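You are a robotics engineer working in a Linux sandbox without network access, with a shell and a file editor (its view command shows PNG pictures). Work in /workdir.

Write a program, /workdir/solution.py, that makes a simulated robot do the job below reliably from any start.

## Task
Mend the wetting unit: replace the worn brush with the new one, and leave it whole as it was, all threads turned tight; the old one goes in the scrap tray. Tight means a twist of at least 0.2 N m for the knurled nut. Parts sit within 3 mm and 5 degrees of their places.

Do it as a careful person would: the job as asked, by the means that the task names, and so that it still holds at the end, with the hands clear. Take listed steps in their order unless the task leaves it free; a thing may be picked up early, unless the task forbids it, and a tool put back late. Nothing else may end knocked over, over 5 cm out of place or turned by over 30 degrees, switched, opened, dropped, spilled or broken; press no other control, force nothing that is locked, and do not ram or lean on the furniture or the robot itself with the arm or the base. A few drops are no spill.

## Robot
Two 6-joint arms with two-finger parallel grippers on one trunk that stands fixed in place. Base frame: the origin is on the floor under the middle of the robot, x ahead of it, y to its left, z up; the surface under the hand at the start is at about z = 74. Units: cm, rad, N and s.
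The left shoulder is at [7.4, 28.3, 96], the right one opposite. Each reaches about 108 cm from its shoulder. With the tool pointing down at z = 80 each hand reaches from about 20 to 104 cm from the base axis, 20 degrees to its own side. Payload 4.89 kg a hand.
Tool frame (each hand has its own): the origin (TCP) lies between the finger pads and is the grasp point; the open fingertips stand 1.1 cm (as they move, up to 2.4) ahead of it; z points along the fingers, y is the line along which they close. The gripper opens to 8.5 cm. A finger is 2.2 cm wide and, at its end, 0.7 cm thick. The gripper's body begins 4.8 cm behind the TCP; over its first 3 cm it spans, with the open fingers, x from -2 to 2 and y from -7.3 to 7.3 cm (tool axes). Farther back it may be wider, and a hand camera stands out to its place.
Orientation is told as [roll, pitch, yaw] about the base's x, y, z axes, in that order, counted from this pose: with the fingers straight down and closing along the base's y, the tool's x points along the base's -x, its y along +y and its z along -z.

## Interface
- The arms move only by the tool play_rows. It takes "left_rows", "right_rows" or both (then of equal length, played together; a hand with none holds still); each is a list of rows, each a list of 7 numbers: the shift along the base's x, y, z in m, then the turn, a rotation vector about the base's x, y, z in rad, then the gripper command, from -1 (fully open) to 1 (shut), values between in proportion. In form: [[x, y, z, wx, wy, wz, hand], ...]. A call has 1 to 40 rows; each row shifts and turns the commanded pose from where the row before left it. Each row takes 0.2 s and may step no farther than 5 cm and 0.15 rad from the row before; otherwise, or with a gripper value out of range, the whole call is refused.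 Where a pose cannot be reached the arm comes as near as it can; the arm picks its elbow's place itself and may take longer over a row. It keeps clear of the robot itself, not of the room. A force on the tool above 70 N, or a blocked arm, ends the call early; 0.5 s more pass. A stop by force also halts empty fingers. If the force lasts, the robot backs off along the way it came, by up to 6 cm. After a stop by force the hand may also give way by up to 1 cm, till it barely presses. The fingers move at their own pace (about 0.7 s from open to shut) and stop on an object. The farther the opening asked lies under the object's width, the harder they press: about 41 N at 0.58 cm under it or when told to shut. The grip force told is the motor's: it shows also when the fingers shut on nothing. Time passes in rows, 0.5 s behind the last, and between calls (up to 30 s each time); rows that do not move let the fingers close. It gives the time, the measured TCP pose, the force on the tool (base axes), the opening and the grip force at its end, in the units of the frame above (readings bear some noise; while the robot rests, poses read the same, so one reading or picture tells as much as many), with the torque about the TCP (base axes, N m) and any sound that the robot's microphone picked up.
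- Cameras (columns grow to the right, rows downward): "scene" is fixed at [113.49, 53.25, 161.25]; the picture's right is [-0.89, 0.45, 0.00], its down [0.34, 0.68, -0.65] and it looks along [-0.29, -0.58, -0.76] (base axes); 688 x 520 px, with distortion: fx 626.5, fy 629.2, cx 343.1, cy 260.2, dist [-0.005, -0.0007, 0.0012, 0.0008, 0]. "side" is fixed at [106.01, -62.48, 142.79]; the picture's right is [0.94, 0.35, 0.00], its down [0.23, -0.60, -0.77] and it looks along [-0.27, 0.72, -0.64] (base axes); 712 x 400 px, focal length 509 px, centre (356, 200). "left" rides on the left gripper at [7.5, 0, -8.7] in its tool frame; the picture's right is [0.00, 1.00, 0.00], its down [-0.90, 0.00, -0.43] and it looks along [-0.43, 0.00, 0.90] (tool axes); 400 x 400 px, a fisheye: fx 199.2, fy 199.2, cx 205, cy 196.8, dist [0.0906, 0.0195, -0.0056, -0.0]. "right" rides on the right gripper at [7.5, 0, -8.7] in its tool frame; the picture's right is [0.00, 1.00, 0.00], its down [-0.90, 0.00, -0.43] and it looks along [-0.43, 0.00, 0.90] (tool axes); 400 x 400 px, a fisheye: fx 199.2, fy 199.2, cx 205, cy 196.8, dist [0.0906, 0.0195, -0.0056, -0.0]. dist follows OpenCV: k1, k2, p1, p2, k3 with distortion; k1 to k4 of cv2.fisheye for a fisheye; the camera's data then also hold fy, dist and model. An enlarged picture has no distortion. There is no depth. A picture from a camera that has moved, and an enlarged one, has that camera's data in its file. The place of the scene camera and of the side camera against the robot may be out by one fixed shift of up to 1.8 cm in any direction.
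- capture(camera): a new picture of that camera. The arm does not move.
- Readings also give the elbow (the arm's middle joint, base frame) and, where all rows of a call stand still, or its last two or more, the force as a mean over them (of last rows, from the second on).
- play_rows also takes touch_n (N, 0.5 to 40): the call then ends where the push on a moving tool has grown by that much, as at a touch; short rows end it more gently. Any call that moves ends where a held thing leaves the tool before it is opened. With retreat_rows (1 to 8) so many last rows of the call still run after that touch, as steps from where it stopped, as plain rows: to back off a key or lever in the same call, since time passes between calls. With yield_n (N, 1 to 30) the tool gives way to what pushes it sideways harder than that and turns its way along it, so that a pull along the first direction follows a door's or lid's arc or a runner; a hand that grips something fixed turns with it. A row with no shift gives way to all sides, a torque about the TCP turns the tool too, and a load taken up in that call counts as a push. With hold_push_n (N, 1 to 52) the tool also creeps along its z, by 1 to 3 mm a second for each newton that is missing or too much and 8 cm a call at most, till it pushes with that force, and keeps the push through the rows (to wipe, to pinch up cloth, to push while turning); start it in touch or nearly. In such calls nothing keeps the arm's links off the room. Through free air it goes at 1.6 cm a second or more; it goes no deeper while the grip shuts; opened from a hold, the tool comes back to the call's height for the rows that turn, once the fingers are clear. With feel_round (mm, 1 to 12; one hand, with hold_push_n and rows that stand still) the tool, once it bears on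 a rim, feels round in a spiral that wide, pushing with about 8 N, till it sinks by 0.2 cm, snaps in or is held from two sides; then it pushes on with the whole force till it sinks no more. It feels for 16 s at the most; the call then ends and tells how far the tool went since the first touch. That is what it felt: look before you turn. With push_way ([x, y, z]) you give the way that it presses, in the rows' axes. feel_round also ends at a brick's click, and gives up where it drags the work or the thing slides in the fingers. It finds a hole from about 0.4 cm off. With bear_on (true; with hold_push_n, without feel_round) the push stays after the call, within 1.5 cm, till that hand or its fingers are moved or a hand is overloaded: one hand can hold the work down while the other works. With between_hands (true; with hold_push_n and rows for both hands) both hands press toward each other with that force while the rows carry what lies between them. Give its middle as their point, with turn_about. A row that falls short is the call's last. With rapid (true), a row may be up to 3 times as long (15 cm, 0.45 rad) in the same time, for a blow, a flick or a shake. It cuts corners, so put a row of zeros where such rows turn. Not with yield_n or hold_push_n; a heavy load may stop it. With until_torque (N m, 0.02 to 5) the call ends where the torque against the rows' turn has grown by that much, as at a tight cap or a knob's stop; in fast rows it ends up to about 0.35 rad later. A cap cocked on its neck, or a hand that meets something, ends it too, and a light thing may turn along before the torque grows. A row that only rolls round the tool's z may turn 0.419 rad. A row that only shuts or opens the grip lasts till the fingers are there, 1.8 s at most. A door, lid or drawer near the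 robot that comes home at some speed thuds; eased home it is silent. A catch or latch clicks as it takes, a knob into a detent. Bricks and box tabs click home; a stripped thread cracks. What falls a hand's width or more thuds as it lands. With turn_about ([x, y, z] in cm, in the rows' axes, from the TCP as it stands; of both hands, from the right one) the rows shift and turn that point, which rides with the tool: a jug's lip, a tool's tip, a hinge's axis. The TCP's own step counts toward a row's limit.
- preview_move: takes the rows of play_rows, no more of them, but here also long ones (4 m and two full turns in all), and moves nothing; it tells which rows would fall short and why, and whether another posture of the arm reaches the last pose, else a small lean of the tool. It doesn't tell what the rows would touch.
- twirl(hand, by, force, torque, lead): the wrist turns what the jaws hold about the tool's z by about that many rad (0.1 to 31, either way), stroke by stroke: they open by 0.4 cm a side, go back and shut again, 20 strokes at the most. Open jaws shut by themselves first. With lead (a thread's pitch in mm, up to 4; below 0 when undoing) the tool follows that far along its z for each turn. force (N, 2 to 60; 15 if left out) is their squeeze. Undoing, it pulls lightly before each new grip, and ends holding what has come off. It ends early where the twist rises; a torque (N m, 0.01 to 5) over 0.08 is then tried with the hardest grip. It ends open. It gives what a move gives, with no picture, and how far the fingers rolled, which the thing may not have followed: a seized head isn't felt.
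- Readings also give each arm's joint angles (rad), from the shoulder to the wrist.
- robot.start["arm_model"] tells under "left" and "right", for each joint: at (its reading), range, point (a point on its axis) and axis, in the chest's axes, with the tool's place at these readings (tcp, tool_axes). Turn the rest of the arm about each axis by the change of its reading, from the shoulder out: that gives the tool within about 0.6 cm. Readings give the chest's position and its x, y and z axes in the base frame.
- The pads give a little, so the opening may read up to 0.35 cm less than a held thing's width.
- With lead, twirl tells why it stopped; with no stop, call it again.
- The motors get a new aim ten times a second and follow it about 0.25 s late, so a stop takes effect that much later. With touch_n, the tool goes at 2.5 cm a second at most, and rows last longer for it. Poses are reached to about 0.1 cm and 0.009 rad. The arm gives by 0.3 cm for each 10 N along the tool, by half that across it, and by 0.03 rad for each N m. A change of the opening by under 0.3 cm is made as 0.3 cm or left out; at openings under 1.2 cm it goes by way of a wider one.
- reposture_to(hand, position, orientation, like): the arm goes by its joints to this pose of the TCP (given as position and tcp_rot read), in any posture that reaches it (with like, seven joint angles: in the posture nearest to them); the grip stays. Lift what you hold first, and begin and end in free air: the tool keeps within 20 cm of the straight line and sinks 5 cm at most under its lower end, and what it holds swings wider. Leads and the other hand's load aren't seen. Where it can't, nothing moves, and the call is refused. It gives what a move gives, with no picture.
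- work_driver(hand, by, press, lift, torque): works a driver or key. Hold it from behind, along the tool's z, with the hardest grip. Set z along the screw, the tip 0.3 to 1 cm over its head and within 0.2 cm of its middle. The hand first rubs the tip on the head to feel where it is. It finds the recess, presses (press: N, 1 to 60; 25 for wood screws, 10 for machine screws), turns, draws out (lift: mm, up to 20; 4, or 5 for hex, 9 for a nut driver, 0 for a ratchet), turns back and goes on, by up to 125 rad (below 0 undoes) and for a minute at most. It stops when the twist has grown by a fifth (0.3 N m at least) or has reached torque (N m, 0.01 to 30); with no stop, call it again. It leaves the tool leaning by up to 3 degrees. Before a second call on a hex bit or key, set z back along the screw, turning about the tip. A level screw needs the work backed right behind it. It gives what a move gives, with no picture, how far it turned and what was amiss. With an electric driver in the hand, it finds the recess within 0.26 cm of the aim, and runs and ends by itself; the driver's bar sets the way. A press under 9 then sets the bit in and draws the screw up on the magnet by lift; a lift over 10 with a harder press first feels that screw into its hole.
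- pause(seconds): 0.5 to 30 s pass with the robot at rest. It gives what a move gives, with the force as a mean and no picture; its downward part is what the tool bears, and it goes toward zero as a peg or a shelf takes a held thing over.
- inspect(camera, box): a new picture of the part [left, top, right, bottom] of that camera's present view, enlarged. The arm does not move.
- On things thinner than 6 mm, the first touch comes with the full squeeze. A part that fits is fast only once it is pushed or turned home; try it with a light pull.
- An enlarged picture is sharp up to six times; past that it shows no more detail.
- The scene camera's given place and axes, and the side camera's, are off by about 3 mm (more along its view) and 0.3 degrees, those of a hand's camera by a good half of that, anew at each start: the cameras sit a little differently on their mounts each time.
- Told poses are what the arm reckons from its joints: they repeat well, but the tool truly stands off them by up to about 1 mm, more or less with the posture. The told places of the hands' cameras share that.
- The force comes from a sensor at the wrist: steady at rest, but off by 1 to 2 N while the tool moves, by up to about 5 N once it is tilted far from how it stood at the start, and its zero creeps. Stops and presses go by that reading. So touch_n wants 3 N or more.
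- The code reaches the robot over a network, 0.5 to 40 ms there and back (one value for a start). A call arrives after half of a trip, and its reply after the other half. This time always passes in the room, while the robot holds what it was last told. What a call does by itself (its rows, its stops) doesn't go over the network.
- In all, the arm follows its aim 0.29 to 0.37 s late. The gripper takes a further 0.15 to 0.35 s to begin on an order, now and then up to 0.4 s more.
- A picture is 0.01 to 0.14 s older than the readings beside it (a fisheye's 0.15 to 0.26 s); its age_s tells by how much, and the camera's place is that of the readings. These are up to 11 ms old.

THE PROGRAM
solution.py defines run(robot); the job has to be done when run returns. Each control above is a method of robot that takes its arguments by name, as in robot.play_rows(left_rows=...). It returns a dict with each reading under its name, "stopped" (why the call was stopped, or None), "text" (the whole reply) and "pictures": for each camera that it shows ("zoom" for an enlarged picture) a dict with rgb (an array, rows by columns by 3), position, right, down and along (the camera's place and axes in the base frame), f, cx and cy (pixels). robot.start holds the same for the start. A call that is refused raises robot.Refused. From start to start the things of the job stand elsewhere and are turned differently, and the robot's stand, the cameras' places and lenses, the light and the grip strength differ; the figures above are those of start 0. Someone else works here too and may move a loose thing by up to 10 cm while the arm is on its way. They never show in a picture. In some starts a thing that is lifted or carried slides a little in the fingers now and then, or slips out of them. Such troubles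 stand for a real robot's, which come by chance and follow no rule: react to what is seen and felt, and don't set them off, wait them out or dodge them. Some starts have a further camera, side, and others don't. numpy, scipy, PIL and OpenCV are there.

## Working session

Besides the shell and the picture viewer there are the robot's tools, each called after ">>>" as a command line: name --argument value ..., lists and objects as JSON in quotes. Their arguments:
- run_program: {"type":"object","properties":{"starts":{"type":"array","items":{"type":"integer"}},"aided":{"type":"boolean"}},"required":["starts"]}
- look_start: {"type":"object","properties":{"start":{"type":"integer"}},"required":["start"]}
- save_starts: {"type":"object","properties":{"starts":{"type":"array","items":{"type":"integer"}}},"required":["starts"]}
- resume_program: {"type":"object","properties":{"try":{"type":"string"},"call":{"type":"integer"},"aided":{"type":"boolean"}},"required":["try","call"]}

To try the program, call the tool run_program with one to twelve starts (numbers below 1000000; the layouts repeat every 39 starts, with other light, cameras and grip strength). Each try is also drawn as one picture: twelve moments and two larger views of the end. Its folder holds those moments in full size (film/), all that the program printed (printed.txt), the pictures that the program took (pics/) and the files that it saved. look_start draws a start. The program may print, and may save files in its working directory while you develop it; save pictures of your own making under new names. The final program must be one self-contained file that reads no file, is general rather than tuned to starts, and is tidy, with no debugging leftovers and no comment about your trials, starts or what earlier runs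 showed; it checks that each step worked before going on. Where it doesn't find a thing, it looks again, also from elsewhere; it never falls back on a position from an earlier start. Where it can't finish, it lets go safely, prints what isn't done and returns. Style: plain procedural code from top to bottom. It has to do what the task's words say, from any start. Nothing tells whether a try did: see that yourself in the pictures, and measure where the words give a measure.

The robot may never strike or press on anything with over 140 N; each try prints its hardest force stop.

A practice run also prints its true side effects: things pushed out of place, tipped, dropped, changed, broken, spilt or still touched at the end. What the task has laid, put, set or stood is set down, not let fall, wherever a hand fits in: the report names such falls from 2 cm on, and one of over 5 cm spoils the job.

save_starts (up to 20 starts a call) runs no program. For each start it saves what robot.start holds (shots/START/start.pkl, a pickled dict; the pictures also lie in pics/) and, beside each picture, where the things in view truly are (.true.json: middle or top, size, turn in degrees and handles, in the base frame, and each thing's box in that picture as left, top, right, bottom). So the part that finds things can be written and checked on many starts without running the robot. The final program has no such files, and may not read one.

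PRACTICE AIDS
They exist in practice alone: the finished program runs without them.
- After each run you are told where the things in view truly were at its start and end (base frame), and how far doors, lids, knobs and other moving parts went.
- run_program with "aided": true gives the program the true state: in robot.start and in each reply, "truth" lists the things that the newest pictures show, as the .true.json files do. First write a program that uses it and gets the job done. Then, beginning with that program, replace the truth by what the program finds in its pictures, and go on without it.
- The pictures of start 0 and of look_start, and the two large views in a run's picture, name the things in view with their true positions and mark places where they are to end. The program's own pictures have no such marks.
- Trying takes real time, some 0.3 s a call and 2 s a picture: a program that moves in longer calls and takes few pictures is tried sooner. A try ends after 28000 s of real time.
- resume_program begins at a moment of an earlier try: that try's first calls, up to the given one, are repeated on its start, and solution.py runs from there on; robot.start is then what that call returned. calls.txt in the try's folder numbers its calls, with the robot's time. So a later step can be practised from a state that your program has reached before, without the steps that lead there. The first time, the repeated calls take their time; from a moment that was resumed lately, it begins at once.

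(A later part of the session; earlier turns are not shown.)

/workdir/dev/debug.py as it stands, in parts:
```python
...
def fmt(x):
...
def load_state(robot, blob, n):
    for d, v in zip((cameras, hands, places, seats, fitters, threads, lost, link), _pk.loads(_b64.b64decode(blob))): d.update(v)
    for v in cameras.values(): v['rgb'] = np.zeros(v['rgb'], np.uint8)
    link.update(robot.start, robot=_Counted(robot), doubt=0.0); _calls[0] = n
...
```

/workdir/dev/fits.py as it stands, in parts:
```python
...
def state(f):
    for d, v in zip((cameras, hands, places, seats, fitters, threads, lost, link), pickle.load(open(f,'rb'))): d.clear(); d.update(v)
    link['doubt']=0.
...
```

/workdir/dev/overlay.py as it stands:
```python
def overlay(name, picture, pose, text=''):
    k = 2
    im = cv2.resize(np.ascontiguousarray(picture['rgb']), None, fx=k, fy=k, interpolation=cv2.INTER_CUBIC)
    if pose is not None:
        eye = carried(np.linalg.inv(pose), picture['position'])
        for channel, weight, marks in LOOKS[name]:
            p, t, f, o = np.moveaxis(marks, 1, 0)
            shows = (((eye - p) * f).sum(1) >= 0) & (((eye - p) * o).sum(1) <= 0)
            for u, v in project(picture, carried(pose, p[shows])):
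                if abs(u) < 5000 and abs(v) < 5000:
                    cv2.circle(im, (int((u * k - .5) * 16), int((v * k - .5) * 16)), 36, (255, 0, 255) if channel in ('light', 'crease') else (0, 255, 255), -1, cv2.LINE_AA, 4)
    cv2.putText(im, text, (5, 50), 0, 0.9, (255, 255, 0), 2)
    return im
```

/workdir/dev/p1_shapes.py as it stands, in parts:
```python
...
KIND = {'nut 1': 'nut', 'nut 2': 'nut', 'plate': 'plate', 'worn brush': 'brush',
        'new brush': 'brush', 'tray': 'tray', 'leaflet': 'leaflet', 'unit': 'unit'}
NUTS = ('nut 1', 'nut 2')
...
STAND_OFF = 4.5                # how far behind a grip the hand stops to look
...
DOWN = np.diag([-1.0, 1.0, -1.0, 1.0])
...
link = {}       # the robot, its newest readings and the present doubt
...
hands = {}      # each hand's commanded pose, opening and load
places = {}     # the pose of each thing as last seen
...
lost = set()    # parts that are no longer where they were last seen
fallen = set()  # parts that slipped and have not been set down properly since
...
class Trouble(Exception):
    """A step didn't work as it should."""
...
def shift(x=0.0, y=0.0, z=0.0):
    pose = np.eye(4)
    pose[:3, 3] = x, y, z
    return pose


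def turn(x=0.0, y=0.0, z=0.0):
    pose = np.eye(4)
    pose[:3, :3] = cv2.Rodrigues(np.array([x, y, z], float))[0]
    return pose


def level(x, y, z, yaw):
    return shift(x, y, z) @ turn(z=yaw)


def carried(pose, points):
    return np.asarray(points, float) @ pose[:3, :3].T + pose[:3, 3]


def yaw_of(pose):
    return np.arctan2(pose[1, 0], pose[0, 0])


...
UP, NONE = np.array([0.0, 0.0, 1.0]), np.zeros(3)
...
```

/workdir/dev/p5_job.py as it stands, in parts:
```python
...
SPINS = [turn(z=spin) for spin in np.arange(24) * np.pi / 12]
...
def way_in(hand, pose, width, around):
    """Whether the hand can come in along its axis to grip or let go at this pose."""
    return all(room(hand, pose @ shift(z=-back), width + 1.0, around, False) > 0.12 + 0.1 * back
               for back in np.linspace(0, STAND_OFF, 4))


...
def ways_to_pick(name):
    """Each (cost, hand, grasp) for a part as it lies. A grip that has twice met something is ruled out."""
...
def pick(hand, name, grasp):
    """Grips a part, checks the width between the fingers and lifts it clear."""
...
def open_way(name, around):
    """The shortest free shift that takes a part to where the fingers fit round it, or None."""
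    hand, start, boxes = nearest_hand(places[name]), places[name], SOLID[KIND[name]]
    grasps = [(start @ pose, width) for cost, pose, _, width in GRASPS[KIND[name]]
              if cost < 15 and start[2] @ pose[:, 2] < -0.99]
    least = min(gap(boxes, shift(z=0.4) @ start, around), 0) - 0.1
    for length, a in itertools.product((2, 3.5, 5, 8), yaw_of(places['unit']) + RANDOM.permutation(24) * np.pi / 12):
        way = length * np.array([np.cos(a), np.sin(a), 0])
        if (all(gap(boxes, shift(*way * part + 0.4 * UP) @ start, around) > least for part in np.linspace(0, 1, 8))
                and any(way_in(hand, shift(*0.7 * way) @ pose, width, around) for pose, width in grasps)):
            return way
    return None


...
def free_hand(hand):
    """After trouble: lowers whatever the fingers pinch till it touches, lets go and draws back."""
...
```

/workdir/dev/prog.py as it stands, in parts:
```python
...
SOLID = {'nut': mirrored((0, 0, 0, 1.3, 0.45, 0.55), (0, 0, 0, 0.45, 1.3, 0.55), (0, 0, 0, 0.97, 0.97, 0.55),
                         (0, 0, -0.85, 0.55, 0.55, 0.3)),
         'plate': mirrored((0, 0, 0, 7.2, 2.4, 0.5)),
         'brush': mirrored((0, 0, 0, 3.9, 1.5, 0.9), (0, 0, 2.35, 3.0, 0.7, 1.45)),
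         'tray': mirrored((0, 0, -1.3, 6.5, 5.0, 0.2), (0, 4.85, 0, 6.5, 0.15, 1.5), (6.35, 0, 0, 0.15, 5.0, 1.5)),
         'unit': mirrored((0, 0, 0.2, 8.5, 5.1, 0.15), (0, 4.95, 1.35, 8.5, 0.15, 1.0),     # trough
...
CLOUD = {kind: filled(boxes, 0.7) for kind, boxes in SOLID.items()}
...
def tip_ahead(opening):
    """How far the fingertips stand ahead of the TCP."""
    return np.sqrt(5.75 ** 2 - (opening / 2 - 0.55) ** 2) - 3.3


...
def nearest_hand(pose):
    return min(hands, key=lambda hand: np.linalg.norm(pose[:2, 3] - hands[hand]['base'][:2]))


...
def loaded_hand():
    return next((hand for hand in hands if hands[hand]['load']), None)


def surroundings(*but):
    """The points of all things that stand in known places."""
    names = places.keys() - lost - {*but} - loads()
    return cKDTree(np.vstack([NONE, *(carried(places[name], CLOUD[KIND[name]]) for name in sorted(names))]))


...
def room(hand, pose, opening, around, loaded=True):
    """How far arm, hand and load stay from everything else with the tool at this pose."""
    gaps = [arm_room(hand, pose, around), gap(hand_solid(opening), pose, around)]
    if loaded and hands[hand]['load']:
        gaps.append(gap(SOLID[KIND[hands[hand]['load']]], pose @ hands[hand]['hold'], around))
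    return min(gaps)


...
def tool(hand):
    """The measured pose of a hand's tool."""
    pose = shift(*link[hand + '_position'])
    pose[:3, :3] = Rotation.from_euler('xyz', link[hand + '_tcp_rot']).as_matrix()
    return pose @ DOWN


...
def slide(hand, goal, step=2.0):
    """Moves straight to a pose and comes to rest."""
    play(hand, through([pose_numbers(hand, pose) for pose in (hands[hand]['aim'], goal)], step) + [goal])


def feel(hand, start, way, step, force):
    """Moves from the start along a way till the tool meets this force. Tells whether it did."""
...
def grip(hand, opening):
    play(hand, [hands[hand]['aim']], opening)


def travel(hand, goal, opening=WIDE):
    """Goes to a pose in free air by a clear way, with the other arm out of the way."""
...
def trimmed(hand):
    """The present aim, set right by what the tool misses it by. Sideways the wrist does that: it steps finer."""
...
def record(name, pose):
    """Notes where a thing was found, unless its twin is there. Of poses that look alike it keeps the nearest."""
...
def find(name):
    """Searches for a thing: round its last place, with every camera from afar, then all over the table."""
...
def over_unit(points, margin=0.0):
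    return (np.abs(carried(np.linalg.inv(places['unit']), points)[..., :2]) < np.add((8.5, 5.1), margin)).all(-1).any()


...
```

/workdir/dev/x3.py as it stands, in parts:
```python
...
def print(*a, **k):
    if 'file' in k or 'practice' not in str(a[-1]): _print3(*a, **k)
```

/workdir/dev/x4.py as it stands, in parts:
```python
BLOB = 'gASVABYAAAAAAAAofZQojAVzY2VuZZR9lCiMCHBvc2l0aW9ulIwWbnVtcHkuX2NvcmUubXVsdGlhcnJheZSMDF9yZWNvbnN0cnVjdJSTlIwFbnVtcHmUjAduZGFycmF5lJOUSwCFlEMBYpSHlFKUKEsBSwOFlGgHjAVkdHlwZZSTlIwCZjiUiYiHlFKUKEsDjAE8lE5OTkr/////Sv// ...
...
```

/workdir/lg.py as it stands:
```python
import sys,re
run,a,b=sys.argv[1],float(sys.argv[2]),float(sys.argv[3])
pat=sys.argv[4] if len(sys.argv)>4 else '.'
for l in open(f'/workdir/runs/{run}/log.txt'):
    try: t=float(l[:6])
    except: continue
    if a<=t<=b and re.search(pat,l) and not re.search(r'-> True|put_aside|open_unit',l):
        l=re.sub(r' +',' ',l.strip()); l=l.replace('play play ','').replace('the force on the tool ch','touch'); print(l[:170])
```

```bash
cd /workdir && ls runs/031_start201 | head -80 | tr '\n' ' '; cat dev/why.py; cat res.sh; cat build.sh; python lg.py 031_start201 235 360 | cut -c1-170 | head -70
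```

```text
calls.txt film film.png fit001.jpg fit001.pkl fit002.jpg fit002.pkl fit003.jpg fit003.pkl fit004.jpg fit004.pkl fit005.jpg fit005.pkl fit006.jpg fit006.pkl fit007.jpg fit007.pkl fit011.jpg fit011.pkl fit015.jpg fit015.pkl fit016.jpg fit016.pkl fit017.jpg fit017.pkl fit018.jpg fit018.pkl fit026.jpg fit026.pkl fit036.jpg fit036.pkl fit037.jpg fit037.pkl fit038.jpg fit038.pkl fit039.jpg fit039.pkl fit047.jpg fit047.pkl fit057.jpg fit057.pkl fit065.jpg fit065.pkl fit075.jpg fit075.pkl fit083.jpg fit083.pkl fit093.jpg fit093.pkl fit101.jpg fit101.pkl fit111.jpg fit111.pkl fit119.jpg fit119.pkl fit129.jpg fit129.pkl log.txt pics printed.txt solution.py state0033.pkl state0064.pkl state0065.pkl state0071.pkl state0103.pkl state0104.pkl state0107.pkl state0115.pkl state0116.pkl state0117.pkl state0123.pkl state0129.pkl state0130.pkl state0136.pkl state0138.pkl state0146.pkl state0147.pkl state0148.pkl state0156.pkl import sys,collections; sys.path.insert(0,'/workdir/dev')
from fits import *
def why(f,name):
    state(f); lost.discard(name); around=surroundings(name); print(fmt(places[name]))
    C=collections.Counter(); best=[]
    for hand in hands:
        for c,g,_,w in GRASPS[KIND[name]]:
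            s=places[name]@g
            if s[2,2]>-.6 or lowest(hand_solid(w+1),s)<table_z()+.12: continue
            if not np.isfinite(strain(hand,s[None])[0]): C[hand,'reach']+=1; continue
            gs=min(gap(hand_solid(w+1),s@shift(z=-b),around)-.12-.1*b for b in (0,1.5,3,4.5))
            if gs<0: C[hand,'hand']+=1; best.append((round(gs,2),round(c),w,round(180-np.degrees(tilt_of(s))),[round(gap(b[None],s,around),1) for b in hand_solid(w+1)])); continue
            C[hand,'ok' if way_in(hand,s,w,around) else 'arm']+=1
    print(dict(C)); print(str(sorted(best)[-3:]).replace('np.float64',''))
why(sys.argv[1],sys.argv[2])
#!/bin/bash
# res.sh run call : build a program that goes on with the job from a saved state (screwing skipped)
cd /workdir
f=runs/$1/state$(printf %04d $2).pkl
cat > dev/x4.py <<EOT

BLOB = '$(base64 -w0 $f)'
def screw_on(name):
    threads[name] = True; places[name] = seats[name]
def run(robot):
    load_state(robot, BLOB, $2)
    $3
    troubles = []
    while len(troubles) < 5:
        trouble = attempt(mend)
        if trouble is None: break
        link['doubt'] = 4.0 * troubles.count(trouble); troubles.append(trouble)
    print(undone())
EOT
./build.sh dev/x4.py
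#!/bin/bash
cd /workdir
cat dev/p1_shapes.py dev/p2_vision.py dev/p3_room.py dev/p4_find.py dev/p5_job.py > dev/prog.py
if [ "$1" == final ]; then cp dev/prog.py solution.py; else cat dev/prog.py dev/overlay.py dev/debug.py "$@" > solution.py; fi
python3 -c "import sys; sys.path.insert(0,'dev'); import prog" && wc -l dev/prog.py
250.0 best_carry @104 nut 2 [5076] <78.98 -4.09 81.53 y89.8 t0.5>
250.0 -> (right (0.00 <-0.00 0.00 1.65 y180.0 t180.0> <-0.00 0.00 1.65 y180.0 t180.0> 2.74) <88.97 -9.98 75.14 y90.0 t0.0>)
250.0 put @104 right nut 2 <88.97 -9.98 75.14 y90.0 t0.0> False
252.4 TROUBLE in play the nut 2 slipped from the fingers
252.4 play travel right <86.45 -8.61 83.93 y90.4 t0.2> F [-0.2, 0.0, -0.8] M [0.01, -0.02, 0.02] w 0.0 the held thing left the
252.4 PRINT Trouble: the nut 2 slipped from the fingers
252.4 mend @105
254.7 find @107 nut 2
257.6 spot_from_near @109 nut 2 right [82.62 -6.71 76.49] 0.45
269.4 fit#26 level nut 2 0.36 <82.57 -6.55 75.29 y89.0 t90.0> d [-0.05 0.16 -1.2 ]
269.4 fit#36 tumbled nut 2 0.59 <82.37 -6.62 75.92 y80.5 t43.1> d [-0.25 0.09 -0.56]
269.4 -> None cpu 9.0
269.4 best_carry @116 nut 2 [5076] <82.37 -6.62 75.92 y-88.1 t43.1>
269.4 -> None cpu 5.6
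269.4 best_carry @116 nut 2 [1752] <82.37 -6.62 75.92 y-88.1 t43.1>
269.4 best_carry @116 nut 2 [872] <82.37 -6.62 75.92 y-88.1 t43.1>
269.4 best_carry @116 nut 2 [6876] <82.37 -6.62 75.92 y-88.1 t43.1>
269.4 best_carry @116 nut 2 [3384] <82.37 -6.62 75.92 y-88.1 t43.1>
269.4 -> False cpu 23.5
269.4 best_carry @117 plate [1272] <78.97 -9.98 77.49 y90.0 t0.0>
269.4 -> (right (4.81 <0.00 0.00 1.85 y180.0 t180.0> <0.00 0.00 1.85 y180.0 t180.0> 4.80) <91.47 -17.48 74.49 y90.0 t0.0>)
269.4 pick @117 right plate (4.81 <0.00 0.00 1.85 y180.0 t180.0> <0.00 0.00 1.85 y180.0 t180.0> 4.80)
303.8 fit#37 locate plate 0.75 <78.95 -9.98 77.49 y89.5 t0.0> d [-0.02 -0.01 0. ]
313.6 put @123 right plate <91.47 -17.48 74.49 y90.0 t0.0> False
323.3 play feel right <91.53 -17.41 76.39 y89.9 t0.2> F [0.4, -0.9, 0.6] M [0.18, 0.04, 0.02] w 4.79 touch
326.2 fit#38 locate plate 0.93 <91.52 -17.37 74.49 y89.8 t0.0> d [0.05 0.11 0. ]
326.2 best_carry @130 nut 2 [4536] <82.37 -6.62 75.92 y-88.1 t43.1>
326.2 -> (right (3.50 <0.00 1.06 1.27 y-90.0 t140.0> <0.00 1.06 1.27 y-90.0 t140.0> 2.72) <66.47 -27.48 75.22 y-90.0 t10.0>)
326.2 pick @130 right nut 2 (3.50 <0.00 1.06 1.27 y-90.0 t140.0> <0.00 1.06 1.27 y-90.0 t140.0> 2.72)
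331.0 fit#39 locate nut 2 0.75 <82.34 -6.60 75.92 y-88.1 t43.1> d [-0.03 0.02 0. ]
338.9 put @136 right nut 2 <66.47 -27.48 75.22 y-90.0 t10.0> False
340.3 TROUBLE in play the nut 2 slipped from the fingers
340.3 play travel right <82.34 -6.62 85.73 y2.4 t3.0> F [-0.1, 0.0, -0.3] M [0.01, -0.01, 0.01] w 0.0 the held thing left the
340.3 PRINT Trouble: the nut 2 slipped from the fingers
340.3 mend @137
341.2 find @138 nut 2
343.1 spot_from_near @140 nut 2 right [81.44 -3.44 76.49] 0.45
354.9 fit#47 level nut 2 0.54 <81.30 -3.35 75.29 y-74.8 t90.0> d [-0.14 0.09 -1.2 ]
354.9 fit#57 tumbled nut 2 0.69 <81.36 -3.44 75.83 y-73.9 t90.6> d [-0.08 0. -0.66]
354.9 -> None cpu 8.1
354.9 best_carry @147 nut 2 [4932] <83.62 -8.62 75.83 y-74.0 t90.6>
354.9 best_carry @147 nut 2 [1796] <83.62 -8.62 75.83 y-74.0 t90.6>
354.9 -> None cpu 3.5
354.9 best_carry @147 nut 2 [896] <83.62 -8.62 75.83 y-74.0 t90.6>
354.9 best_carry @147 nut 2 [6670] <83.62 -8.62 75.83 y-74.0 t90.6>
354.9 -> None cpu 3.6
354.9 best_carry @147 nut 2 [3304] <83.62 -8.62 75.83 y-74.0 t90.6>
354.9 -> False cpu 19.8
354.9 best_carry @148 nut 2 [4932] <79.56 1.73 75.83 y-74.0 t90.6>
354.9 best_carry @148 nut 2 [1796] <79.56 1.73 75.83 y-74.0 t90.6>
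354.9 -> None cpu 4.0
354.9 best_carry @148 nut 2 [896] <79.56 1.73 75.83 y-74.0 t90.6>
354.9 best_carry @148 nut 2 [6670] <79.56 1.73 75.83 y-74.0 t90.6>
354.9 -> None cpu 5.4
354.9 best_carry @148 nut 2 [3304] <79.56 1.73 75.83 y-74.0 t90.6>
354.9 drag @148 nut 2
354.9 PRINT Trouble: no hand can carry the nut 2 from where it lies
354.9 mend @148
354.9 find @148 nut 2
```

View /workdir/runs/031_start201/fit057.jpg

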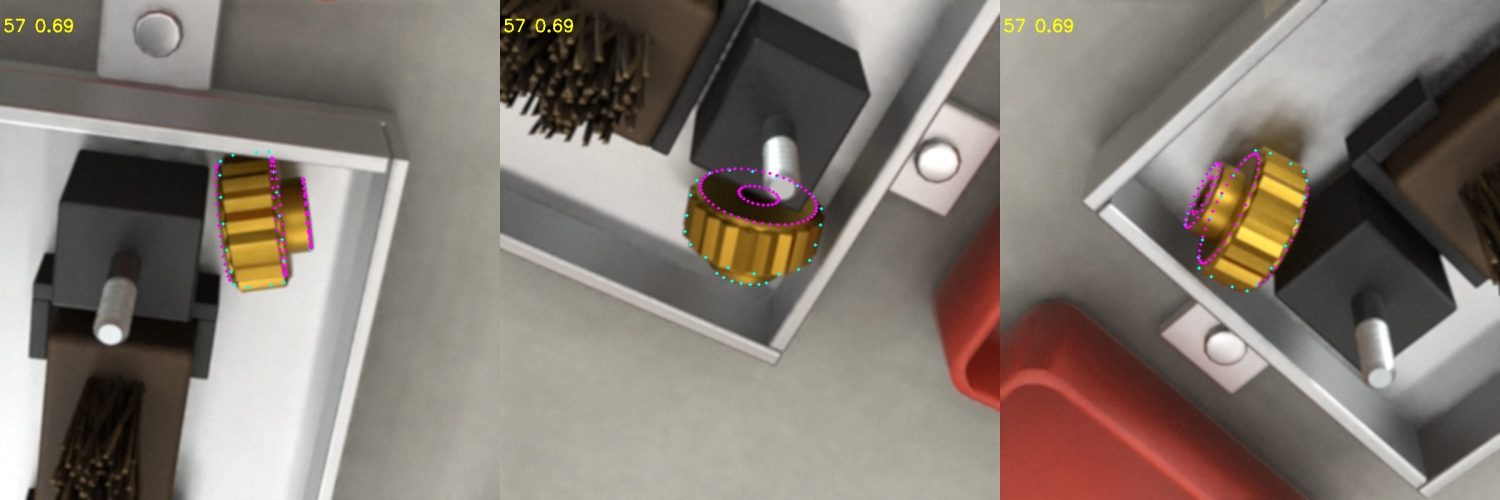

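```bash
cd /workdir && python dev/why.py runs/031_start201/state0147.pkl "nut 2" | cut -c1-900; cat dev/fits.py; sed -n 140,150p runs/031_start201/calls.txt | cut -c1-150
```

```text
<81.36 -3.44 75.83 y-74.0 t90.6>
{('right', 'reach'): 564, ('right', 'hand'): 674, ('left', 'reach'): 515, ('left', 'hand'): 723}
[((-0.27), 13, 2.72, 18, [(0.5), (-0.1), (0.0), (1.8), (0.8), (-0.1), (-0.1), (0.3), (2.5)]), ((-0.27), 17, 2.72, 15, [(0.6), (-0.1), (-0.1), (2.7), (1.1), (-0.1), (-0.0), (0.3), (3.0)]), ((-0.23), 19, 2.72, 15, [(0.9), (0.0), (0.2), (2.7), (1.3), (-0.1), (-0.1), (0.5), (3.0)])]
import sys,pickle; sys.path.insert(0,'/workdir/dev')
from off import *
exec(open('/workdir/dev/overlay.py').read())
class F: pass
TN={'nut 1': 'knurled nut', 'nut 2': 'knurled nut', 'plate': 'clamp plate', 'tray': 'scrap tray', 'both nuts': 'clamp plate'}
def fit(f):
    o=F(); o.f=f; o.who,o.name,o.pics,o.pose,o.spread,o.a,o.k,o.r,o.s,o.truth,o.places,o.lost,o.tools=pickle.load(open(f,'rb'))
    c=[t for t in o.truth or [] if t['name']==TN.get(o.name,o.name) and 'centre' in t]
    o.true=min(c,key=lambda t: np.linalg.norm(np.array(t['centre'])-o.r[:3,3])) if c else None
    return o
def use(o):
    places.clear(); places.update(o.places); lost.clear(); lost.update(o.lost)
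def state(f):
    for d, v in zip((cameras, hands, places, seats, fitters, threads, lost, link), pickle.load(open(f,'rb'))): d.clear(); d.update(v)
    link['doubt']=0.
def masked(p,name,pose,ch=None,size=370):
    q=dict(p); im=p['rgb'].copy()
    for c,col in zip(ch or (COLOUR[name][0],'bristles'),((255,0,0),(255,255,0))):
        m=cv2.medianBlur(colour_mask(p,c).astype(np.uint8),5); cs,_=cv2.findContours(m,cv2.RETR_LIST,cv2.CHAIN_APPROX_NONE); cv2.drawContours(im,cs,-1,col,1)
    q['rgb']=im; im=overlay(name,q,pose); return cv2.resize(im,(size,size),interpolation=cv2.INTER_AREA)
def sheet(ims,cols=4):
    ims=ims+[0*ims[0]]*(-len(ims)%cols)
    Image.fromarray(np.vstack([np.hstack(ims[i:i+cols]) for i in range(0,len(ims),cols)])).save('/tmp/m.png')
140 343.1 s capture
141 347.0 s play_rows
142 347.1 s inspect
143 351.0 s play_rows
144 351.0 s inspect
145 354.9 s play_rows
146 355.0 s inspect
147 362.9 s capture
148 382.7 s capture
149 411.2 s play_rows
150 411.2 s capture
```

```bash
cd /workdir && cat > dev/t_trough.py <<'EOF'
import sys,collections,time; sys.path.insert(0,'/workdir/dev')
from fits import *
state('/workdir/runs/031_start201/state0147.pkl'); lost.clear()
name='nut 2'; U=places['unit']; rng=np.random.default_rng(1)
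ring=lambda r,z:[(r*np.cos(a),r*np.sin(a),z) for a in np.arange(24)*np.pi/12]
pts=np.array(ring(1.36,.45)+ring(1.36,-.5)+ring(1.2,.55)+ring(.6,.55)+ring(.73,-1.13))
def clear(pose,brush=True):
    p=carried(pose,pts); B=[b for b in SOLID['unit'] if b[5]>0.16]+([np.array((0,0,2.1,3.9,1.5,.9))] if brush else [])
    return min((np.abs(p-b[:3])-b[3:]).max(1).min() for b in B)
def sample(tilt,end):
    while True:
        pose=level(rng.uniform(-7.7,7.7),rng.choice([-1,1])*rng.uniform(1.9,4.3),0,rng.uniform(0,6.28))@turn(x=np.radians(tilt))
        pose[2,3]=0.42-carried(pose,pts)[:,2].min()
        if clear(pose)>0:
            if not end: return pose
            d=shift(0.05*np.sign(pose[0,3]))
            while clear(d@pose)>0: pose=d@pose
            if abs(pose[0,3])>6.5: return pose
def can():
    around=surroundings(name)
    for cost,hand,g in sorted(ways_to_pick(name),key=lambda o:o[0]):
        if not np.isfinite(cost): return None
        if way_in(hand,places[name]@g[1],g[3],around): return round(cost)
if __name__=='__main__':
  wb=places['worn brush']
  for end in (0,1):
    for tilt in (0,46,90,180):
        C=collections.Counter(); t0=time.time()
        for k in range(12):
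            p=sample(tilt,end); lost.add(name); record(name,U@p); places['worn brush']=wb
            c=can()
            if c is not None: C['grip' if c<60 else 'grip+']+=1; continue
            if open_way(name,surroundings(name)) is not None: C['drag']+=1; continue
            places['worn brush']=shift(0,40)@wb
            C['no brush' if can() is not None else 'none']+=1
        print('end' if end else 'mid',tilt,dict(C),round(time.time()-t0))
EOF
./build.sh >/dev/null; python dev/t_trough.py
```

```text
Still running in the background as job /tmp/bash_jobs.1000/ba6b8d78f8bd (pid 8665).
```

```bash
cd /workdir && cat dev/x3.py; cat ed.py; cat dev/debug.py | head -120
```

```text
# ===== practice only: let things fall on purpose to exercise the recovery
_D = {'left': None, 'n': 0, 'count': {}}
DROP_P, DROP_MAX = 0.55, 5
_play2 = play
def play(hand, poses, opening=None, **limit):
    state = hands[hand]
    if 'rng' not in _D: _D['rng'] = np.random.default_rng(int(abs(link['robot'].start['pictures']['scene']['position'][0]) * 100))
    if link['time'] > 1500: raise SystemError('practice time')
    if not loaded_hand(): _D['left'] = None
    if state['load']:
        name = state['load']
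        if _D['left'] is None:
            go = _D['rng'].uniform() < DROP_P and _D['n'] < DROP_MAX and name not in fallen and _D['count'].get(name, 0) < 2 and tilt_of(places[name]) < .2
            _D['left'] = _D['rng'].uniform(4 if name in NUTS else 1.5, 12 if name in NUTS else 18) if go else 1e9
        for i, (a, b) in enumerate(zip([state['aim'], *poses], poses)):
            _D['left'] -= apart(a, b)
            if _D['left'] < 0:
                if i and _play2(hand, poses[:i], opening, **limit): return True
                state['load'] = None; _D['n'] += 1; _D['count'][name] = _D['count'].get(name, 0) + 1
                log('DROP', name, fmt(places[name]))
                _play2(hand, [state['aim']] if limit else poses[i:i + 2], state['width'] + 1.0)
                lost.add(name); fallen.add(name)
                raise Trouble(f'practice drop {_D["n"]} {name}')
    return _play2(hand, poses, opening, **limit)
def screw_on(name):
    threads[name] = True; places[name] = seats[name]
_run3 = run
def run(robot):
    if int(abs(robot.start['pictures']['scene']['position'][0]) * 100) % 2: robot.start['pictures'].pop('side', None)
    _run3(robot)
_print3 = print
def print(*a, **k):
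    if 'file' in k or 'practice' not in str(a[-1]): _print3(*a, **k)
import re,glob
FILES=sorted(glob.glob('/workdir/dev/p[0-9]_*.py'))
def rep(a,b):
    hits=[f for f in FILES if a in open(f).read()]
    assert len(hits)==1 and open(hits[0]).read().count(a)==1,(len(hits),a)
    s=open(hits[0]).read(); open(hits[0],'w').write(s.replace(a,b))
def fn(name,new):
    for f in FILES:
        s=open(f).read(); m=re.search(r'^def '+name+r'\(.*?(?=\n\n\n|\n*\Z)',s,re.S|re.M)
        if m:
            new=new.strip('\n')
            open(f,'w').write(s[:m.start()]+new+s[m.end():] if new else s[:m.start()]+s[m.end()+3:]); return
    raise KeyError(name)


# ================= DEBUG
import time as _time, traceback as _tb
_log = open('log.txt', 'w'); _n = [0]; _depth = [0]; _T = {}
def log(*a):
    print(f"{link.get('time', 0):6.1f}", '  ' * _depth[0], *a, file=_log, flush=True)
def fmt(x):
    if isinstance(x, np.ndarray) and x.shape == (4, 4):
        return f'<{x[0,3]:.2f} {x[1,3]:.2f} {x[2,3]:.2f} y{np.degrees(yaw_of(x)):.1f} t{np.degrees(tilt_of(x)):.1f}>'
    if isinstance(x, np.ndarray): return str(x.round(2)) if x.size < 7 else f'[{len(x)}]'
    if isinstance(x, (list,)): return f'[{len(x)}]'
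    if isinstance(x, tuple): return '(' + ' '.join(map(fmt, x)) + ')'
    if isinstance(x, dict): return '{pic}' if 'rgb' in x else str({k: fmt(v) for k, v in x.items()})
    if isinstance(x, (float, np.floating)): return f'{x:.2f}'
    return str(x)
_TN = {'nut 1': 'knurled nut', 'nut 2': 'knurled nut', 'plate': 'clamp plate', 'tray': 'scrap tray', 'both nuts': 'clamp plate'}
def true_of(name, pose):
    c = [t for t in link.get('truth', []) if t['name'] == _TN.get(name, name) and 'centre' in t]
    if not c: return ''
    t = min(c, key=lambda t: np.linalg.norm(np.array(t['centre']) - pose[:3, 3]))
    return f"TRUE {t['centre']} y{t['yaw']} t{t.get('tilt')}"
def trace(fname):
    f = globals()[fname]
    def g(*a, **k):
        if fname in ('pick', 'screw_on', 'find', 'put_aside', 'unscrew', 'bring', 'put'): save_state()
        log(fname, f'@{_calls[0]}', *map(fmt, a)); _depth[0] += 1; t = _time.process_time()
        try:
            r = f(*a, **k)
        finally:
            _depth[0] -= 1
        t = _time.process_time() - t
        if r is not None or t > 3: log(' ->', fmt(r), f'cpu {t:.1f}' if t > 1 else '')
        return r
    globals()[fname] = g
for _f in ('survey drag find spot_from_afar spot_from_near best_carry pick put bring unscrew screw_on put_aside open_unit mend').split(): trace(_f)
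_refine = refine
def refine(name, pictures, pose, spread, *a, **k):
    r, s = _refine(name, pictures, pose, spread, *a, **k)
    _n[0] += 1
    who = _tb.extract_stack()[-2].name
    if who == 'look_in_hand' and spread[2] > 0:
        _T['alt'] = _T.get('alt', '') + f' {s:.2f}' + fmt((r - pose)[:3, 3]) + f't{np.degrees(tilt_of(r)):.1f}'
        if spread[4] > .1: log('   alt', _T.pop('alt'))
        return r, s
    if who != 'best_pose': note(who, name, pictures, pose, spread, a, k, r, s)
    return r, s
_best_pose = best_pose
def best_pose(name, pictures, spot, tilts=None):
    r, s = _best_pose(name, pictures, spot, tilts)
    note('tumbled' if tilts is None else 'level', name, pictures, shift(*spot), None, (), {}, r, s)
    return r, s
def note(who, name, pictures, pose, spread, a, k, r, s):
    log(f'fit#{_n[0]}', who, name, f'{s:.2f}', fmt(r), 'd', fmt((r - pose)[:3, 3]), true_of(name, r))
    _pk.dump((who, name, [{k_: v for k_, v in p.items() if k_ in ('rgb','position','right','down','along','f','cx','cy','white','share')} for p in pictures], pose, spread, a, k, r, s, link.get('truth'), dict(places), set(lost), {h: tool(h) for h in hands}), open(f'fit{_n[0]:03d}.pkl', 'wb'))
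    ims = [overlay(name, p, r, f'{_n[0]} {s:.2f}') for p in pictures]
    cv2.imwrite(f'fit{_n[0]:03d}.jpg', np.hstack([cv2.resize(i, (int(i.shape[1] * 500 / i.shape[0]), 500), interpolation=cv2.INTER_AREA) for i in ims])[..., ::-1])
_play = play
def play(hand, poses, opening=None, **limit):
    try:
        return _play(hand, poses, opening, **limit)
    except Trouble as e:
        log('TROUBLE in play', e); raise
    finally:
        F, M = link[hand + '_ft_force'], link[hand + '_moment']
        if link['stopped'] or np.linalg.norm(F) > 12 or abs(M[2]) > .1 or 'short' in link['text']:
            log('play', [s.name for s in _tb.extract_stack()[-4:-1] if s.name not in ('slide', 'g')][-1], hand, fmt(tool(hand) @ DOWN), 'F', F, 'M', M, 'w', link[hand + '_grip_width'], (link['stopped'] or '').split('):')[-1][:25], 'SHORT' if 'short' in link['text'] else '')
_print = print
def print(*a, **k):
    if 'file' not in k: log('PRINT', *a); a = (f"{link.get('time', 0):.0f}", *a)
    _print(*a, **k)
_set_up = set_up_camera
def set_up_camera(c):
    _set_up(c); log(c, 'white', cameras[c]['white'], 'at', fmt(cameras[c]['position']))

import pickle as _pk, base64 as _b64
_calls = [0]
class _Counted:
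    def __init__(self, robot): self._r = robot; self.start = robot.start; self.Refused = robot.Refused
    def __getattr__(self, k):
        f = getattr(self._r, k)
        def g(**kw):
            _calls[0] += 1
            return f(**kw)
        return g
def save_state():
    cams = {c: {**v, 'rgb': v['rgb'].shape} for c, v in cameras.items()}
    _pk.dump((cams, hands, places, seats, fitters, threads, lost, {k: v for k, v in link.items() if k.startswith(('left', 'right'))}), open(f'state{_calls[0]:04d}.pkl', 'wb'))
def load_state(robot, blob, n):
    for d, v in zip((cameras, hands, places, seats, fitters, threads, lost, link), _pk.loads(_b64.b64decode(blob))): d.update(v)
    for v in cameras.values(): v['rgb'] = np.zeros(v['rgb'], np.uint8)
    link.update(robot.start, robot=_Counted(robot), doubt=0.0); _calls[0] = n
_run = run
def run(robot): _run(_Counted(robot))
```

```bash
cat /tmp/bash_jobs.1000/ba6b8d78f8bd/stdout /tmp/bash_jobs.1000/ba6b8d78f8bd/stderr
```

```text
mid 0 {'none': 2, 'drag': 6, 'grip': 4} 175
mid 46 {'grip': 6, 'none': 6} 93
mid 90 {'grip': 9, 'drag': 2, 'none': 1} 58
mid 180 {'grip': 7, 'none': 2, 'drag': 3} 95
end 0 {'drag': 9, 'none': 3} 258
end 46 {'none': 12} 109
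end 90 {'drag': 1, 'none': 6, 'grip': 5} 84
end 180 {'none': 8, 'drag': 4} 231
```

```bash
cd /workdir && cp -r dev /tmp/dev_backup_032 && cat > /tmp/e.py <<'EOF'
import sys; sys.path.insert(0,'/workdir'); from ed import *
fn('drag','''
def way_along_trough(name):
    """The shift that takes a nut in the trough along the channel beside the brush, toward its middle."""
    x, y, _ = (np.linalg.inv(places['unit']) @ places[name])[:3, 3]
    return places['unit'][:3, :3] @ (-np.copysign(min(abs(x) + 1.5, 5), x), np.copysign(3.3, y) - y, 0)


def drag(name):
    """Takes a part that no grip can get at into the open with the shut fingertips.

    They draw it along from on top, or push it from behind if it would roll out from under them.
    """
    hand, around, middle = nearest_hand(places[name]), surroundings(name), places[name][:3, 3]
    way = way_along_trough(name) if name in NUTS and over_unit(middle) else open_way(name, around)
    if way is None:
        return
    rolls = name in NUTS and abs(places[name][2, 2]) < 0.9
    run_up = 2.4 * rolls * way / np.linalg.norm(way)
    points = carried(places[name], CLOUD[KIND[name]])
    top = points[np.linalg.norm((points - middle)[:, :2], axis=1) < 1.0, 2].max() - 0.4 * rolls
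    best, most = None, 0.0
    for offset, spin in itertools.product((0, -0.4, 0.4, -0.8, 0.8), SPINS):
        touch = level(*(middle - run_up)[:2], top + tip_ahead(0), yaw_of(places['unit'])) @ spin @ shift(offset) @ DOWN
        spare = min(0.4, *(room(hand, shift(*way * part) @ touch, 0, around) for part in np.linspace(0, 1, 4)))
        if spare > most + 0.05:
            best, most = touch, spare
    if best is not None:
        travel(hand, shift(z=3) @ best, 0.0)
        if feel(hand, trimmed(hand), -UP * (3.3 if rolls else 3.6), 0.1, 4):
            slide(hand, shift(z=0.3 if rolls else -0.2) @ hands[hand]['aim'])
        feel(hand, hands[hand]['aim'], way, 0.2, 15)
        slide(hand, shift(z=STAND_OFF) @ hands[hand]['aim'])
''')
EOF
python /tmp/e.py && cat > dev/x5.py <<'EOF'

# ===== practice only: drop a nut in the trough again and again and get it out
def first_grasp(name):
    around = surroundings(name)
    for cost, hand, g in sorted(ways_to_pick(name), key=lambda o: o[0]):
        if not np.isfinite(cost): return None
        if way_in(hand, places[name] @ g[1], g[3], around): return hand, g
def get_it(name):
    for hand in hands: free_hand(hand)
    if loaded_hand(): return
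    if name in lost: find(name)
    g = first_grasp(name)
    print('at', fmt(np.linalg.inv(places['unit']) @ places[name]), 'grip %.0f' % g[1][0] if g else 'drag')
    if g is None:
        lost.add(name); drag(name); raise Trouble('x')
    pick(g[0], name, g[1])
def run(robot):
    load_state(robot, BLOB, 147)
    rng = np.random.default_rng(SEED); name = 'nut 2'
    for k in range(COUNT):
        troubles = []; link['doubt'] = 0.
        while len(troubles) < 8 and link['doubt'] < 16:
            try:
                get_it(name); break
            except Trouble as t:
                t = str(t); link['doubt'] = 4.0 * troubles.count(t); troubles.append(t)
                if t != 'x': print('  ', t)
        else:
            print('FAILED'); return
        print('== out after', len(troubles))
        hand = loaded_hand(); fallen.add(name)
        try:
            goal = places['unit'] @ level(rng.choice([-1, 1]) * rng.uniform(4, 6.6), rng.choice([-1, 1]) * rng.uniform(2.9, 3.3), rng.uniform(6.5, 8), 0) @ turn(rng.uniform(-.3, .3)) @ DOWN
            if room(hand, goal, 3.7, surroundings()) < .3: goal = shift(z=1.5) @ goal
            travel(hand, goal)
            hands[hand]['load'] = None; grip(hand, 4.0)
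        except Trouble as t: print('  (', t)
        if not loaded_hand(): lost.add(name)
EOF
./res.sh 031_start201 147 && echo "SEED,COUNT=1,10" > dev/x6.py && ./build.sh dev/x4.py dev/x5.py dev/x6.py
```

```text
1567 dev/prog.py
1567 dev/prog.py
```

>>> resume_program --try "031_start201" --call 147 --aided true

```text
start 201: the program ran to its end; ended at 1699 s after 391 calls; force stops 0; side effects: none; picture: runs/032_start201/film.png
truly, at the start (base frame, cm): new brush middle [74.1, -26.8, 76.3], turned 100.0 degrees; clamp plate middle [79.0, -10.0, 77.5], turned 90.0 degrees; knurled nut middle [79.0, -15.8, 78.9], turned 90.0 degrees; knurled nut middle [79.0, -4.2, 78.9], turned 90.0 degrees; worn brush middle [79.0, -10.0, 77.5], turned 90.0 degrees; scrap tray top [77.7, 8.0, 74.4], turned 90.0 degrees; leaflet middle [56.0, 0.2, 87.3], turned 96.0 degrees; scrap tray middle [77.7, 8.0, 75.5], turned 90.0 degrees
truly, at the end (base frame, cm): new brush middle [74.1, -26.8, 76.3], turned 100.0 degrees; clamp plate middle [91.6, -17.4, 74.5], turned 90.0 degrees; knurled nut middle [81.5, -25.1, 74.8], turned -90.0 degrees; knurled nut middle [75.9, -4.5, 75.4], turned 73.0 degrees; worn brush middle [79.0, -10.1, 77.5], turned 90.0 degrees; scrap tray top [77.7, 8.0, 74.4], turned 90.0 degrees; scrap tray middle [77.7, 8.0, 75.5], turned 90.0 degrees; leaflet middle [56.0, 0.2, 87.3], turned 96.0 degrees
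363 at <6.54 -2.39 1.84 y-163.9 t90.6> drag
406 at <2.22 -2.83 1.83 y180.0 t90.1> grip 7
430 == out after 1
454 at <-6.93 3.10 1.79 y-88.9 t90.1> drag
506 at <-4.75 3.39 1.67 y0.0 t0.0> grip 2
530 == out after 1
553 at <4.26 -3.37 1.85 y-32.5 t40.9> grip 35
580 == out after 0
603 at <-0.88 3.05 1.10 y0.0 t180.0> drag
667 at <0.49 3.03 1.12 y0.0 t180.0> grip 8
692 == out after 1
715 at <-3.85 -3.55 1.88 y8.0 t131.0> grip 4
740 == out after 0
763 at <-5.90 2.78 1.64 y0.0 t0.0> drag
830 at <-5.63 3.08 1.65 y0.0 t0.0> drag
896 at <-5.24 3.27 1.66 y0.0 t0.0> drag
963 at <-3.47 3.32 1.87 y89.9 t40.3> grip 35
991    the fingers did not get the nut 2
1010 at <-3.17 3.37 1.79 y88.8 t90.3> grip 10
1033 == out after 4
1056 at <-5.99 3.07 1.89 y-87.1 t37.7> drag
1113 at <-5.05 3.14 1.65 y0.0 t0.0> drag
1178 at <-5.05 3.27 1.68 y0.0 t0.0> drag
1245 at <-3.52 3.31 1.87 y91.6 t37.8> grip 36
1274    the fingers did not get the nut 2
1294 at <-3.17 3.44 1.84 y90.7 t90.8> grip 12
1318 == out after 4
1340 at <-4.31 3.53 1.85 y179.5 t89.9> grip 10
1363 == out after 0
1386 at <6.20 3.41 1.66 y0.0 t0.0> drag
1454 at <4.02 3.30 1.88 y-90.1 t40.7> grip 35
1485    the fingers did not get the nut 2
1505 at <3.71 3.29 1.80 y-91.1 t90.0> grip 10
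1528 == out after 2
1552 at <-6.49 3.03 1.66 y0.0 t0.0> drag
1617 at <-4.01 3.37 1.84 y92.0 t38.1> grip 35
1648    the fingers did not get the nut 2
1668 at <-3.72 3.34 1.80 y89.8 t90.5> grip 10
1693 == out after 2
```

```bash
cd /workdir && python lg.py 032_start201 600 1000 'play|drag|PRINT' | cut -c1-170 | head -50
```

```text
603.3 PRINT at <-0.88 3.05 1.10 y0.0 t180.0> drag
603.3 drag @226 nut 2
641.2 play feel right <75.93 -10.84 78.72 y180.0 t0.2> F [-0.5, 0.0, 0.7] M [0.01, -0.03, 0.04] w 0.0 touch
667.0 PRINT at <0.49 3.03 1.12 y0.0 t180.0> grip 8
692.1 PRINT == out after 1
715.2 PRINT at <-3.85 -3.55 1.88 y8.0 t131.0> grip 4
739.6 PRINT == out after 0
763.1 PRINT at <-5.90 2.78 1.64 y0.0 t0.0> drag
763.1 drag @275 nut 2
801.3 play feel right <76.20 -15.94 78.71 y165.0 t0.2> F [-0.2, 0.4, 0.6] M [-0.06, -0.02, 0.04] w 0.0 touch
829.6 PRINT at <-5.63 3.08 1.65 y0.0 t0.0> drag
829.6 drag @290 nut 2
871.3 play feel right <75.85 -15.63 78.73 y-0.1 t0.2> F [-0.5, 0.4, 1.0] M [-0.05, -0.03, 0.04] w 0.0 touch
896.5 PRINT at <-5.24 3.27 1.66 y0.0 t0.0> drag
896.5 drag @305 nut 2
938.1 play feel right <75.71 -15.19 78.74 y0.4 t0.4> F [-0.3, 0.3, 0.4] M [-0.04, -0.04, 0.04] w 0.0 touch
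963.3 PRINT at <-3.47 3.32 1.87 y89.9 t40.3> grip 35
991.0 PRINT the fingers did not get the nut 2
993.2 play feel right <75.67 -13.44 77.68 y0.0 t0.1> F [0.0, 0.5, 0.4] M [-0.03, -0.03, 0.03] w 1.71 touch
```

```bash
cd /workdir && sed -n 272,292p runs/032_start201/calls.txt; cat > dev/x7.py <<'EOF'
def run(robot):
    load_state(robot, BLOB, 275)
    global feel, slide
    _f, _s = feel, slide
    def show(w, hand): print(w, fmt(tool(hand) @ DOWN), link[hand + '_ft_force'], [t['centre'] for t in link['truth'] if t['name'] == 'knurled nut'][-1:])
    def feel(hand, start, way, step, force):
        if force == 15:
            for k in range(5):
                r = _f(hand, hands[hand]['aim'], way / 5, step, force); show('way', hand)
            return r
        r = _f(hand, start, way, step, force); show('feel', hand); return r
    def slide(hand, *a):
        _s(hand, *a); show('slide', hand)
    lost.add('nut 2'); places['nut 2'] = places['unit'] @ shift(-5.9, 2.78, 1.64)
    drag('nut 2')
EOF
ls runs/032_start201/state02[67]*
```

```text
272 759.1 s play_rows
273 759.1 s inspect
274 763.1 s play_rows
275 763.1 s inspect
276 794.0 s play_rows
277 801.3 s play_rows
278 802.5 s play_rows
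279 808.6 s play_rows
280 810.3 s play_rows
281 811.1 s play_rows
282 812.8 s play_rows
283 817.7 s play_rows
284 817.8 s capture
285 821.7 s play_rows
286 821.7 s inspect
287 825.7 s play_rows
288 825.7 s inspect
289 829.6 s play_rows
290 829.7 s inspect
291 864.1 s play_rows
292 871.3 s play_rows
runs/032_start201/state0267.pkl
```

```bash
cd /workdir && ./res.sh 032_start201 267 && ./build.sh dev/x4.py dev/x7.py
```

```text
1567 dev/prog.py
1567 dev/prog.py
```

>>> resume_program --try "032_start201" --call 275 --aided true

```text
start 201: the program ran to its end; ended at 783 s after 8 calls; force stops 0; side effects: none; picture: runs/033_start201/film.png
truly, at the start (base frame, cm): new brush middle [74.1, -26.8, 76.3], turned 100.0 degrees; clamp plate middle [79.0, -10.0, 77.5], turned 90.0 degrees; knurled nut middle [79.0, -15.8, 78.9], turned 90.0 degrees; knurled nut middle [79.0, -4.2, 78.9], turned 90.0 degrees; worn brush middle [79.0, -10.0, 77.5], turned 90.0 degrees; scrap tray top [77.7, 8.0, 74.4], turned 90.0 degrees; leaflet middle [56.0, 0.2, 87.3], turned 96.0 degrees; scrap tray middle [77.7, 8.0, 75.5], turned 90.0 degrees
truly, at the end (base frame, cm): new brush middle [74.1, -26.8, 76.3], turned 100.0 degrees; clamp plate middle [91.6, -17.4, 74.5], turned 90.0 degrees; knurled nut middle [81.5, -25.1, 74.8], turned -90.0 degrees; knurled nut middle [82.2, -7.3, 75.7], turned 131.0 degrees; worn brush middle [78.9, -10.0, 77.5], turned 90.0 degrees; scrap tray top [77.7, 8.0, 74.4], turned 90.0 degrees; scrap tray middle [77.7, 8.0, 75.5], turned 90.0 degrees; leaflet middle [56.0, 0.2, 87.3], turned 96.0 degrees
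772 feel <76.17 -15.93 77.93 y0.3 t0.3> [-0.5, 0.4, -0.2] [[82.2, -7.3, 75.7]]
774 way <76.08 -14.92 77.93 y0.2 t0.4> [0.1, -2.9, 0.2] [[82.2, -7.3, 75.7]]
776 way <76.07 -14.89 77.93 y-0.3 t1.0> [-0.5, -2.3, -0.3] [[82.2, -7.3, 75.7]]
778 way <76.07 -14.90 77.93 y-0.3 t0.7> [-0.7, -2.0, -0.7] [[82.2, -7.3, 75.7]]
780 way <76.08 -14.89 77.93 y-0.3 t1.0> [-0.3, -1.7, -0.8] [[82.2, -7.3, 75.7]]
781 way <76.07 -14.90 77.93 y0.0 t0.8> [-0.3, -2.3, -0.9] [[82.2, -7.3, 75.7]]
783 slide <76.01 -14.84 82.39 y0.0 t0.2> [-0.4, 0.4, -0.9] [[82.2, -7.3, 75.7]]
```

```bash
cd /workdir && cat > /tmp/e.py <<'EOF'
import sys; sys.path.insert(0,'/workdir'); from ed import *
fn('way_along_trough','''
def way_along_trough(name):
    """The shifts that take a nut in the trough to the side wall, then along that toward the middle."""
    x, y, _ = (np.linalg.inv(places['unit']) @ places[name])[:3, 3]
    along, across = places['unit'][:3, :2].T
    return [across * np.sign(y) * max(3.45 - abs(y), 0.05), -along * np.sign(x) * min(abs(x) + 1.5, 5)]
''')
fn('drag','''
def drag(name):
    """Takes a part that no grip can get at into the open with the shut fingertips.

    They draw it along from on top, or push it from behind if it would roll out from under them.
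    """
    hand, around, middle = nearest_hand(places[name]), surroundings(name), places[name][:3, 3]
    legs = way_along_trough(name) if name in NUTS and over_unit(middle) else open_way(name, around)
    if not legs:
        return
    rolls = name in NUTS and abs(places[name][2, 2]) < 0.9
    x, y, _ = middle - 2.4 * rolls * legs[-1] / np.linalg.norm(legs[-1])
    points = carried(places[name], CLOUD[KIND[name]])
    top = points[np.linalg.norm((points - middle)[:, :2], axis=1) < 1.0, 2].max() - 0.4 * rolls
    steps = [NONE, *np.linspace(sum(legs) - legs[-1], sum(legs), 5)]
    best, most = None, 0.0
    for offset, spin in itertools.product((0, -0.3, 0.3, -0.7, 0.7), SPINS[::2]):
        touch = level(x, y, top + tip_ahead(0), yaw_of(places['unit'])) @ spin @ shift(offset) @ DOWN
        spare = min(0.4, *(room(hand, shift(*step) @ touch, 0, around) for step in steps))
        if spare > most + 0.05:
            best, most = touch, spare
    if best is None:
        return
    travel(hand, shift(z=3) @ best, 0.0)
    touched = feel(hand, trimmed(hand), -UP * (3.3 if rolls else 3.6), 0.1, 4)
    if touched:
        slide(hand, shift(z=0.3 if rolls else -0.2) @ hands[hand]['aim'])
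    for leg in legs if touched or rolls else []:
        feel(hand, hands[hand]['aim'], leg, 0.2, 15)
    slide(hand, shift(z=STAND_OFF) @ hands[hand]['aim'])
''')
rep('''for pose, width in grasps)):
            return way
    return None''','''for pose, width in grasps)):
            return [way]
    return []''')
rep('''to where the fingers fit round it, or None."""''','''to where the fingers fit round it, if there is one."""''')
rep("link['doubt'] < 16:","link['doubt'] < 24:")
EOF
python /tmp/e.py && ./res.sh 031_start201 147 && echo "SEED,COUNT=2,14" > dev/x6.py && sed -i "s/< 16:/< 24:/" dev/x5.py && ./build.sh dev/x4.py dev/x5.py dev/x6.py
```

```text
1572 dev/prog.py
1572 dev/prog.py
```

>>> resume_program --try "031_start201" --call 147 --aided true

```text
start 201: the program ran to its end; ended at 1713 s after 431 calls; force stops 0; side effects: none; picture: runs/034_start201/film.png
truly, at the start (base frame, cm): new brush middle [74.1, -26.8, 76.3], turned 100.0 degrees; clamp plate middle [79.0, -10.0, 77.5], turned 90.0 degrees; knurled nut middle [79.0, -15.8, 78.9], turned 90.0 degrees; knurled nut middle [79.0, -4.2, 78.9], turned 90.0 degrees; worn brush middle [79.0, -10.0, 77.5], turned 90.0 degrees; scrap tray top [77.7, 8.0, 74.4], turned 90.0 degrees; leaflet middle [56.0, 0.2, 87.3], turned 96.0 degrees; scrap tray middle [77.7, 8.0, 75.5], turned 90.0 degrees
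truly, at the end (base frame, cm): new brush middle [74.1, -26.8, 76.3], turned 100.0 degrees; clamp plate middle [91.6, -17.4, 74.5], turned 90.0 degrees; knurled nut middle [81.5, -25.1, 74.8], turned -90.0 degrees; knurled nut middle [75.6, -8.3, 75.4], turned -21.0 degrees; worn brush middle [79.0, -9.9, 77.5], turned 90.0 degrees; scrap tray top [77.7, 8.0, 74.4], turned 90.0 degrees; scrap tray middle [77.7, 8.0, 75.5], turned 90.0 degrees; leaflet middle [56.0, 0.2, 87.3], turned 96.0 degrees
363 at <6.54 -2.39 1.84 y-163.9 t90.6> drag
406 at <3.28 -2.81 1.84 y179.9 t90.5> grip 7
431 == out after 1
453 at <4.36 -3.41 1.87 y-91.2 t89.8> grip 12
477 == out after 0
500 at <4.58 2.92 1.93 y-7.5 t86.0> grip 36
531 == out after 0
553 at <-3.92 3.36 1.99 y96.7 t78.0> grip 14
579 == out after 0
601 at <-5.50 2.76 1.80 y163.9 t88.1> drag
659 at <-5.60 2.82 1.87 y162.5 t90.4> drag
708 at <-5.72 2.94 1.90 y161.8 t89.4> drag
758 at <-5.53 2.92 1.85 y159.6 t89.1> drag
810 at <-5.78 3.09 1.86 y159.3 t89.1> drag
859 at <-6.15 3.29 1.89 y157.9 t88.7> drag
911 at <-1.23 3.40 1.85 y160.5 t89.4> grip 35
941 == out after 6
964 at <-0.83 -2.93 1.73 y34.7 t90.2> grip 36
995 == out after 0
1018 at <3.70 3.38 2.23 y118.1 t86.6> grip 35
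1048    the fingers did not get the nut 2
1068 at <3.99 3.32 1.81 y89.1 t91.0> grip 10
1093 == out after 1
1116 at <-1.46 -2.87 1.87 y179.4 t89.5> grip 7
1141 == out after 0
1164 at <-3.56 -3.32 1.89 y26.1 t40.6> grip 5
1190 == out after 0
1214 at <-5.73 3.28 1.68 y0.0 t0.0> drag
1282 at <-4.14 3.42 1.88 y93.4 t38.6> grip 35
1314    the fingers did not get the nut 2
1334 at <-3.91 3.42 1.81 y88.9 t90.4> grip 12
1359 == out after 2
1382 at <4.70 -3.30 1.82 y-178.0 t90.0> grip 5
1406 == out after 0
1429 at <5.10 2.84 1.84 y-88.9 t89.6> drag
1486 at <4.67 2.84 1.89 y-67.4 t114.4> grip 38
1514    the fingers did not get the nut 2
1534 at <4.92 3.03 1.82 y-88.6 t89.9> grip 14
1560 == out after 2
1582 at <4.90 3.27 1.87 y31.0 t42.6> drag
1634 at <4.36 3.34 1.80 y31.0 t17.7> grip 3
1659 == out after 1
1682 at <3.70 -3.22 2.01 y-1.9 t108.1> grip 4
1707 == out after 0
```

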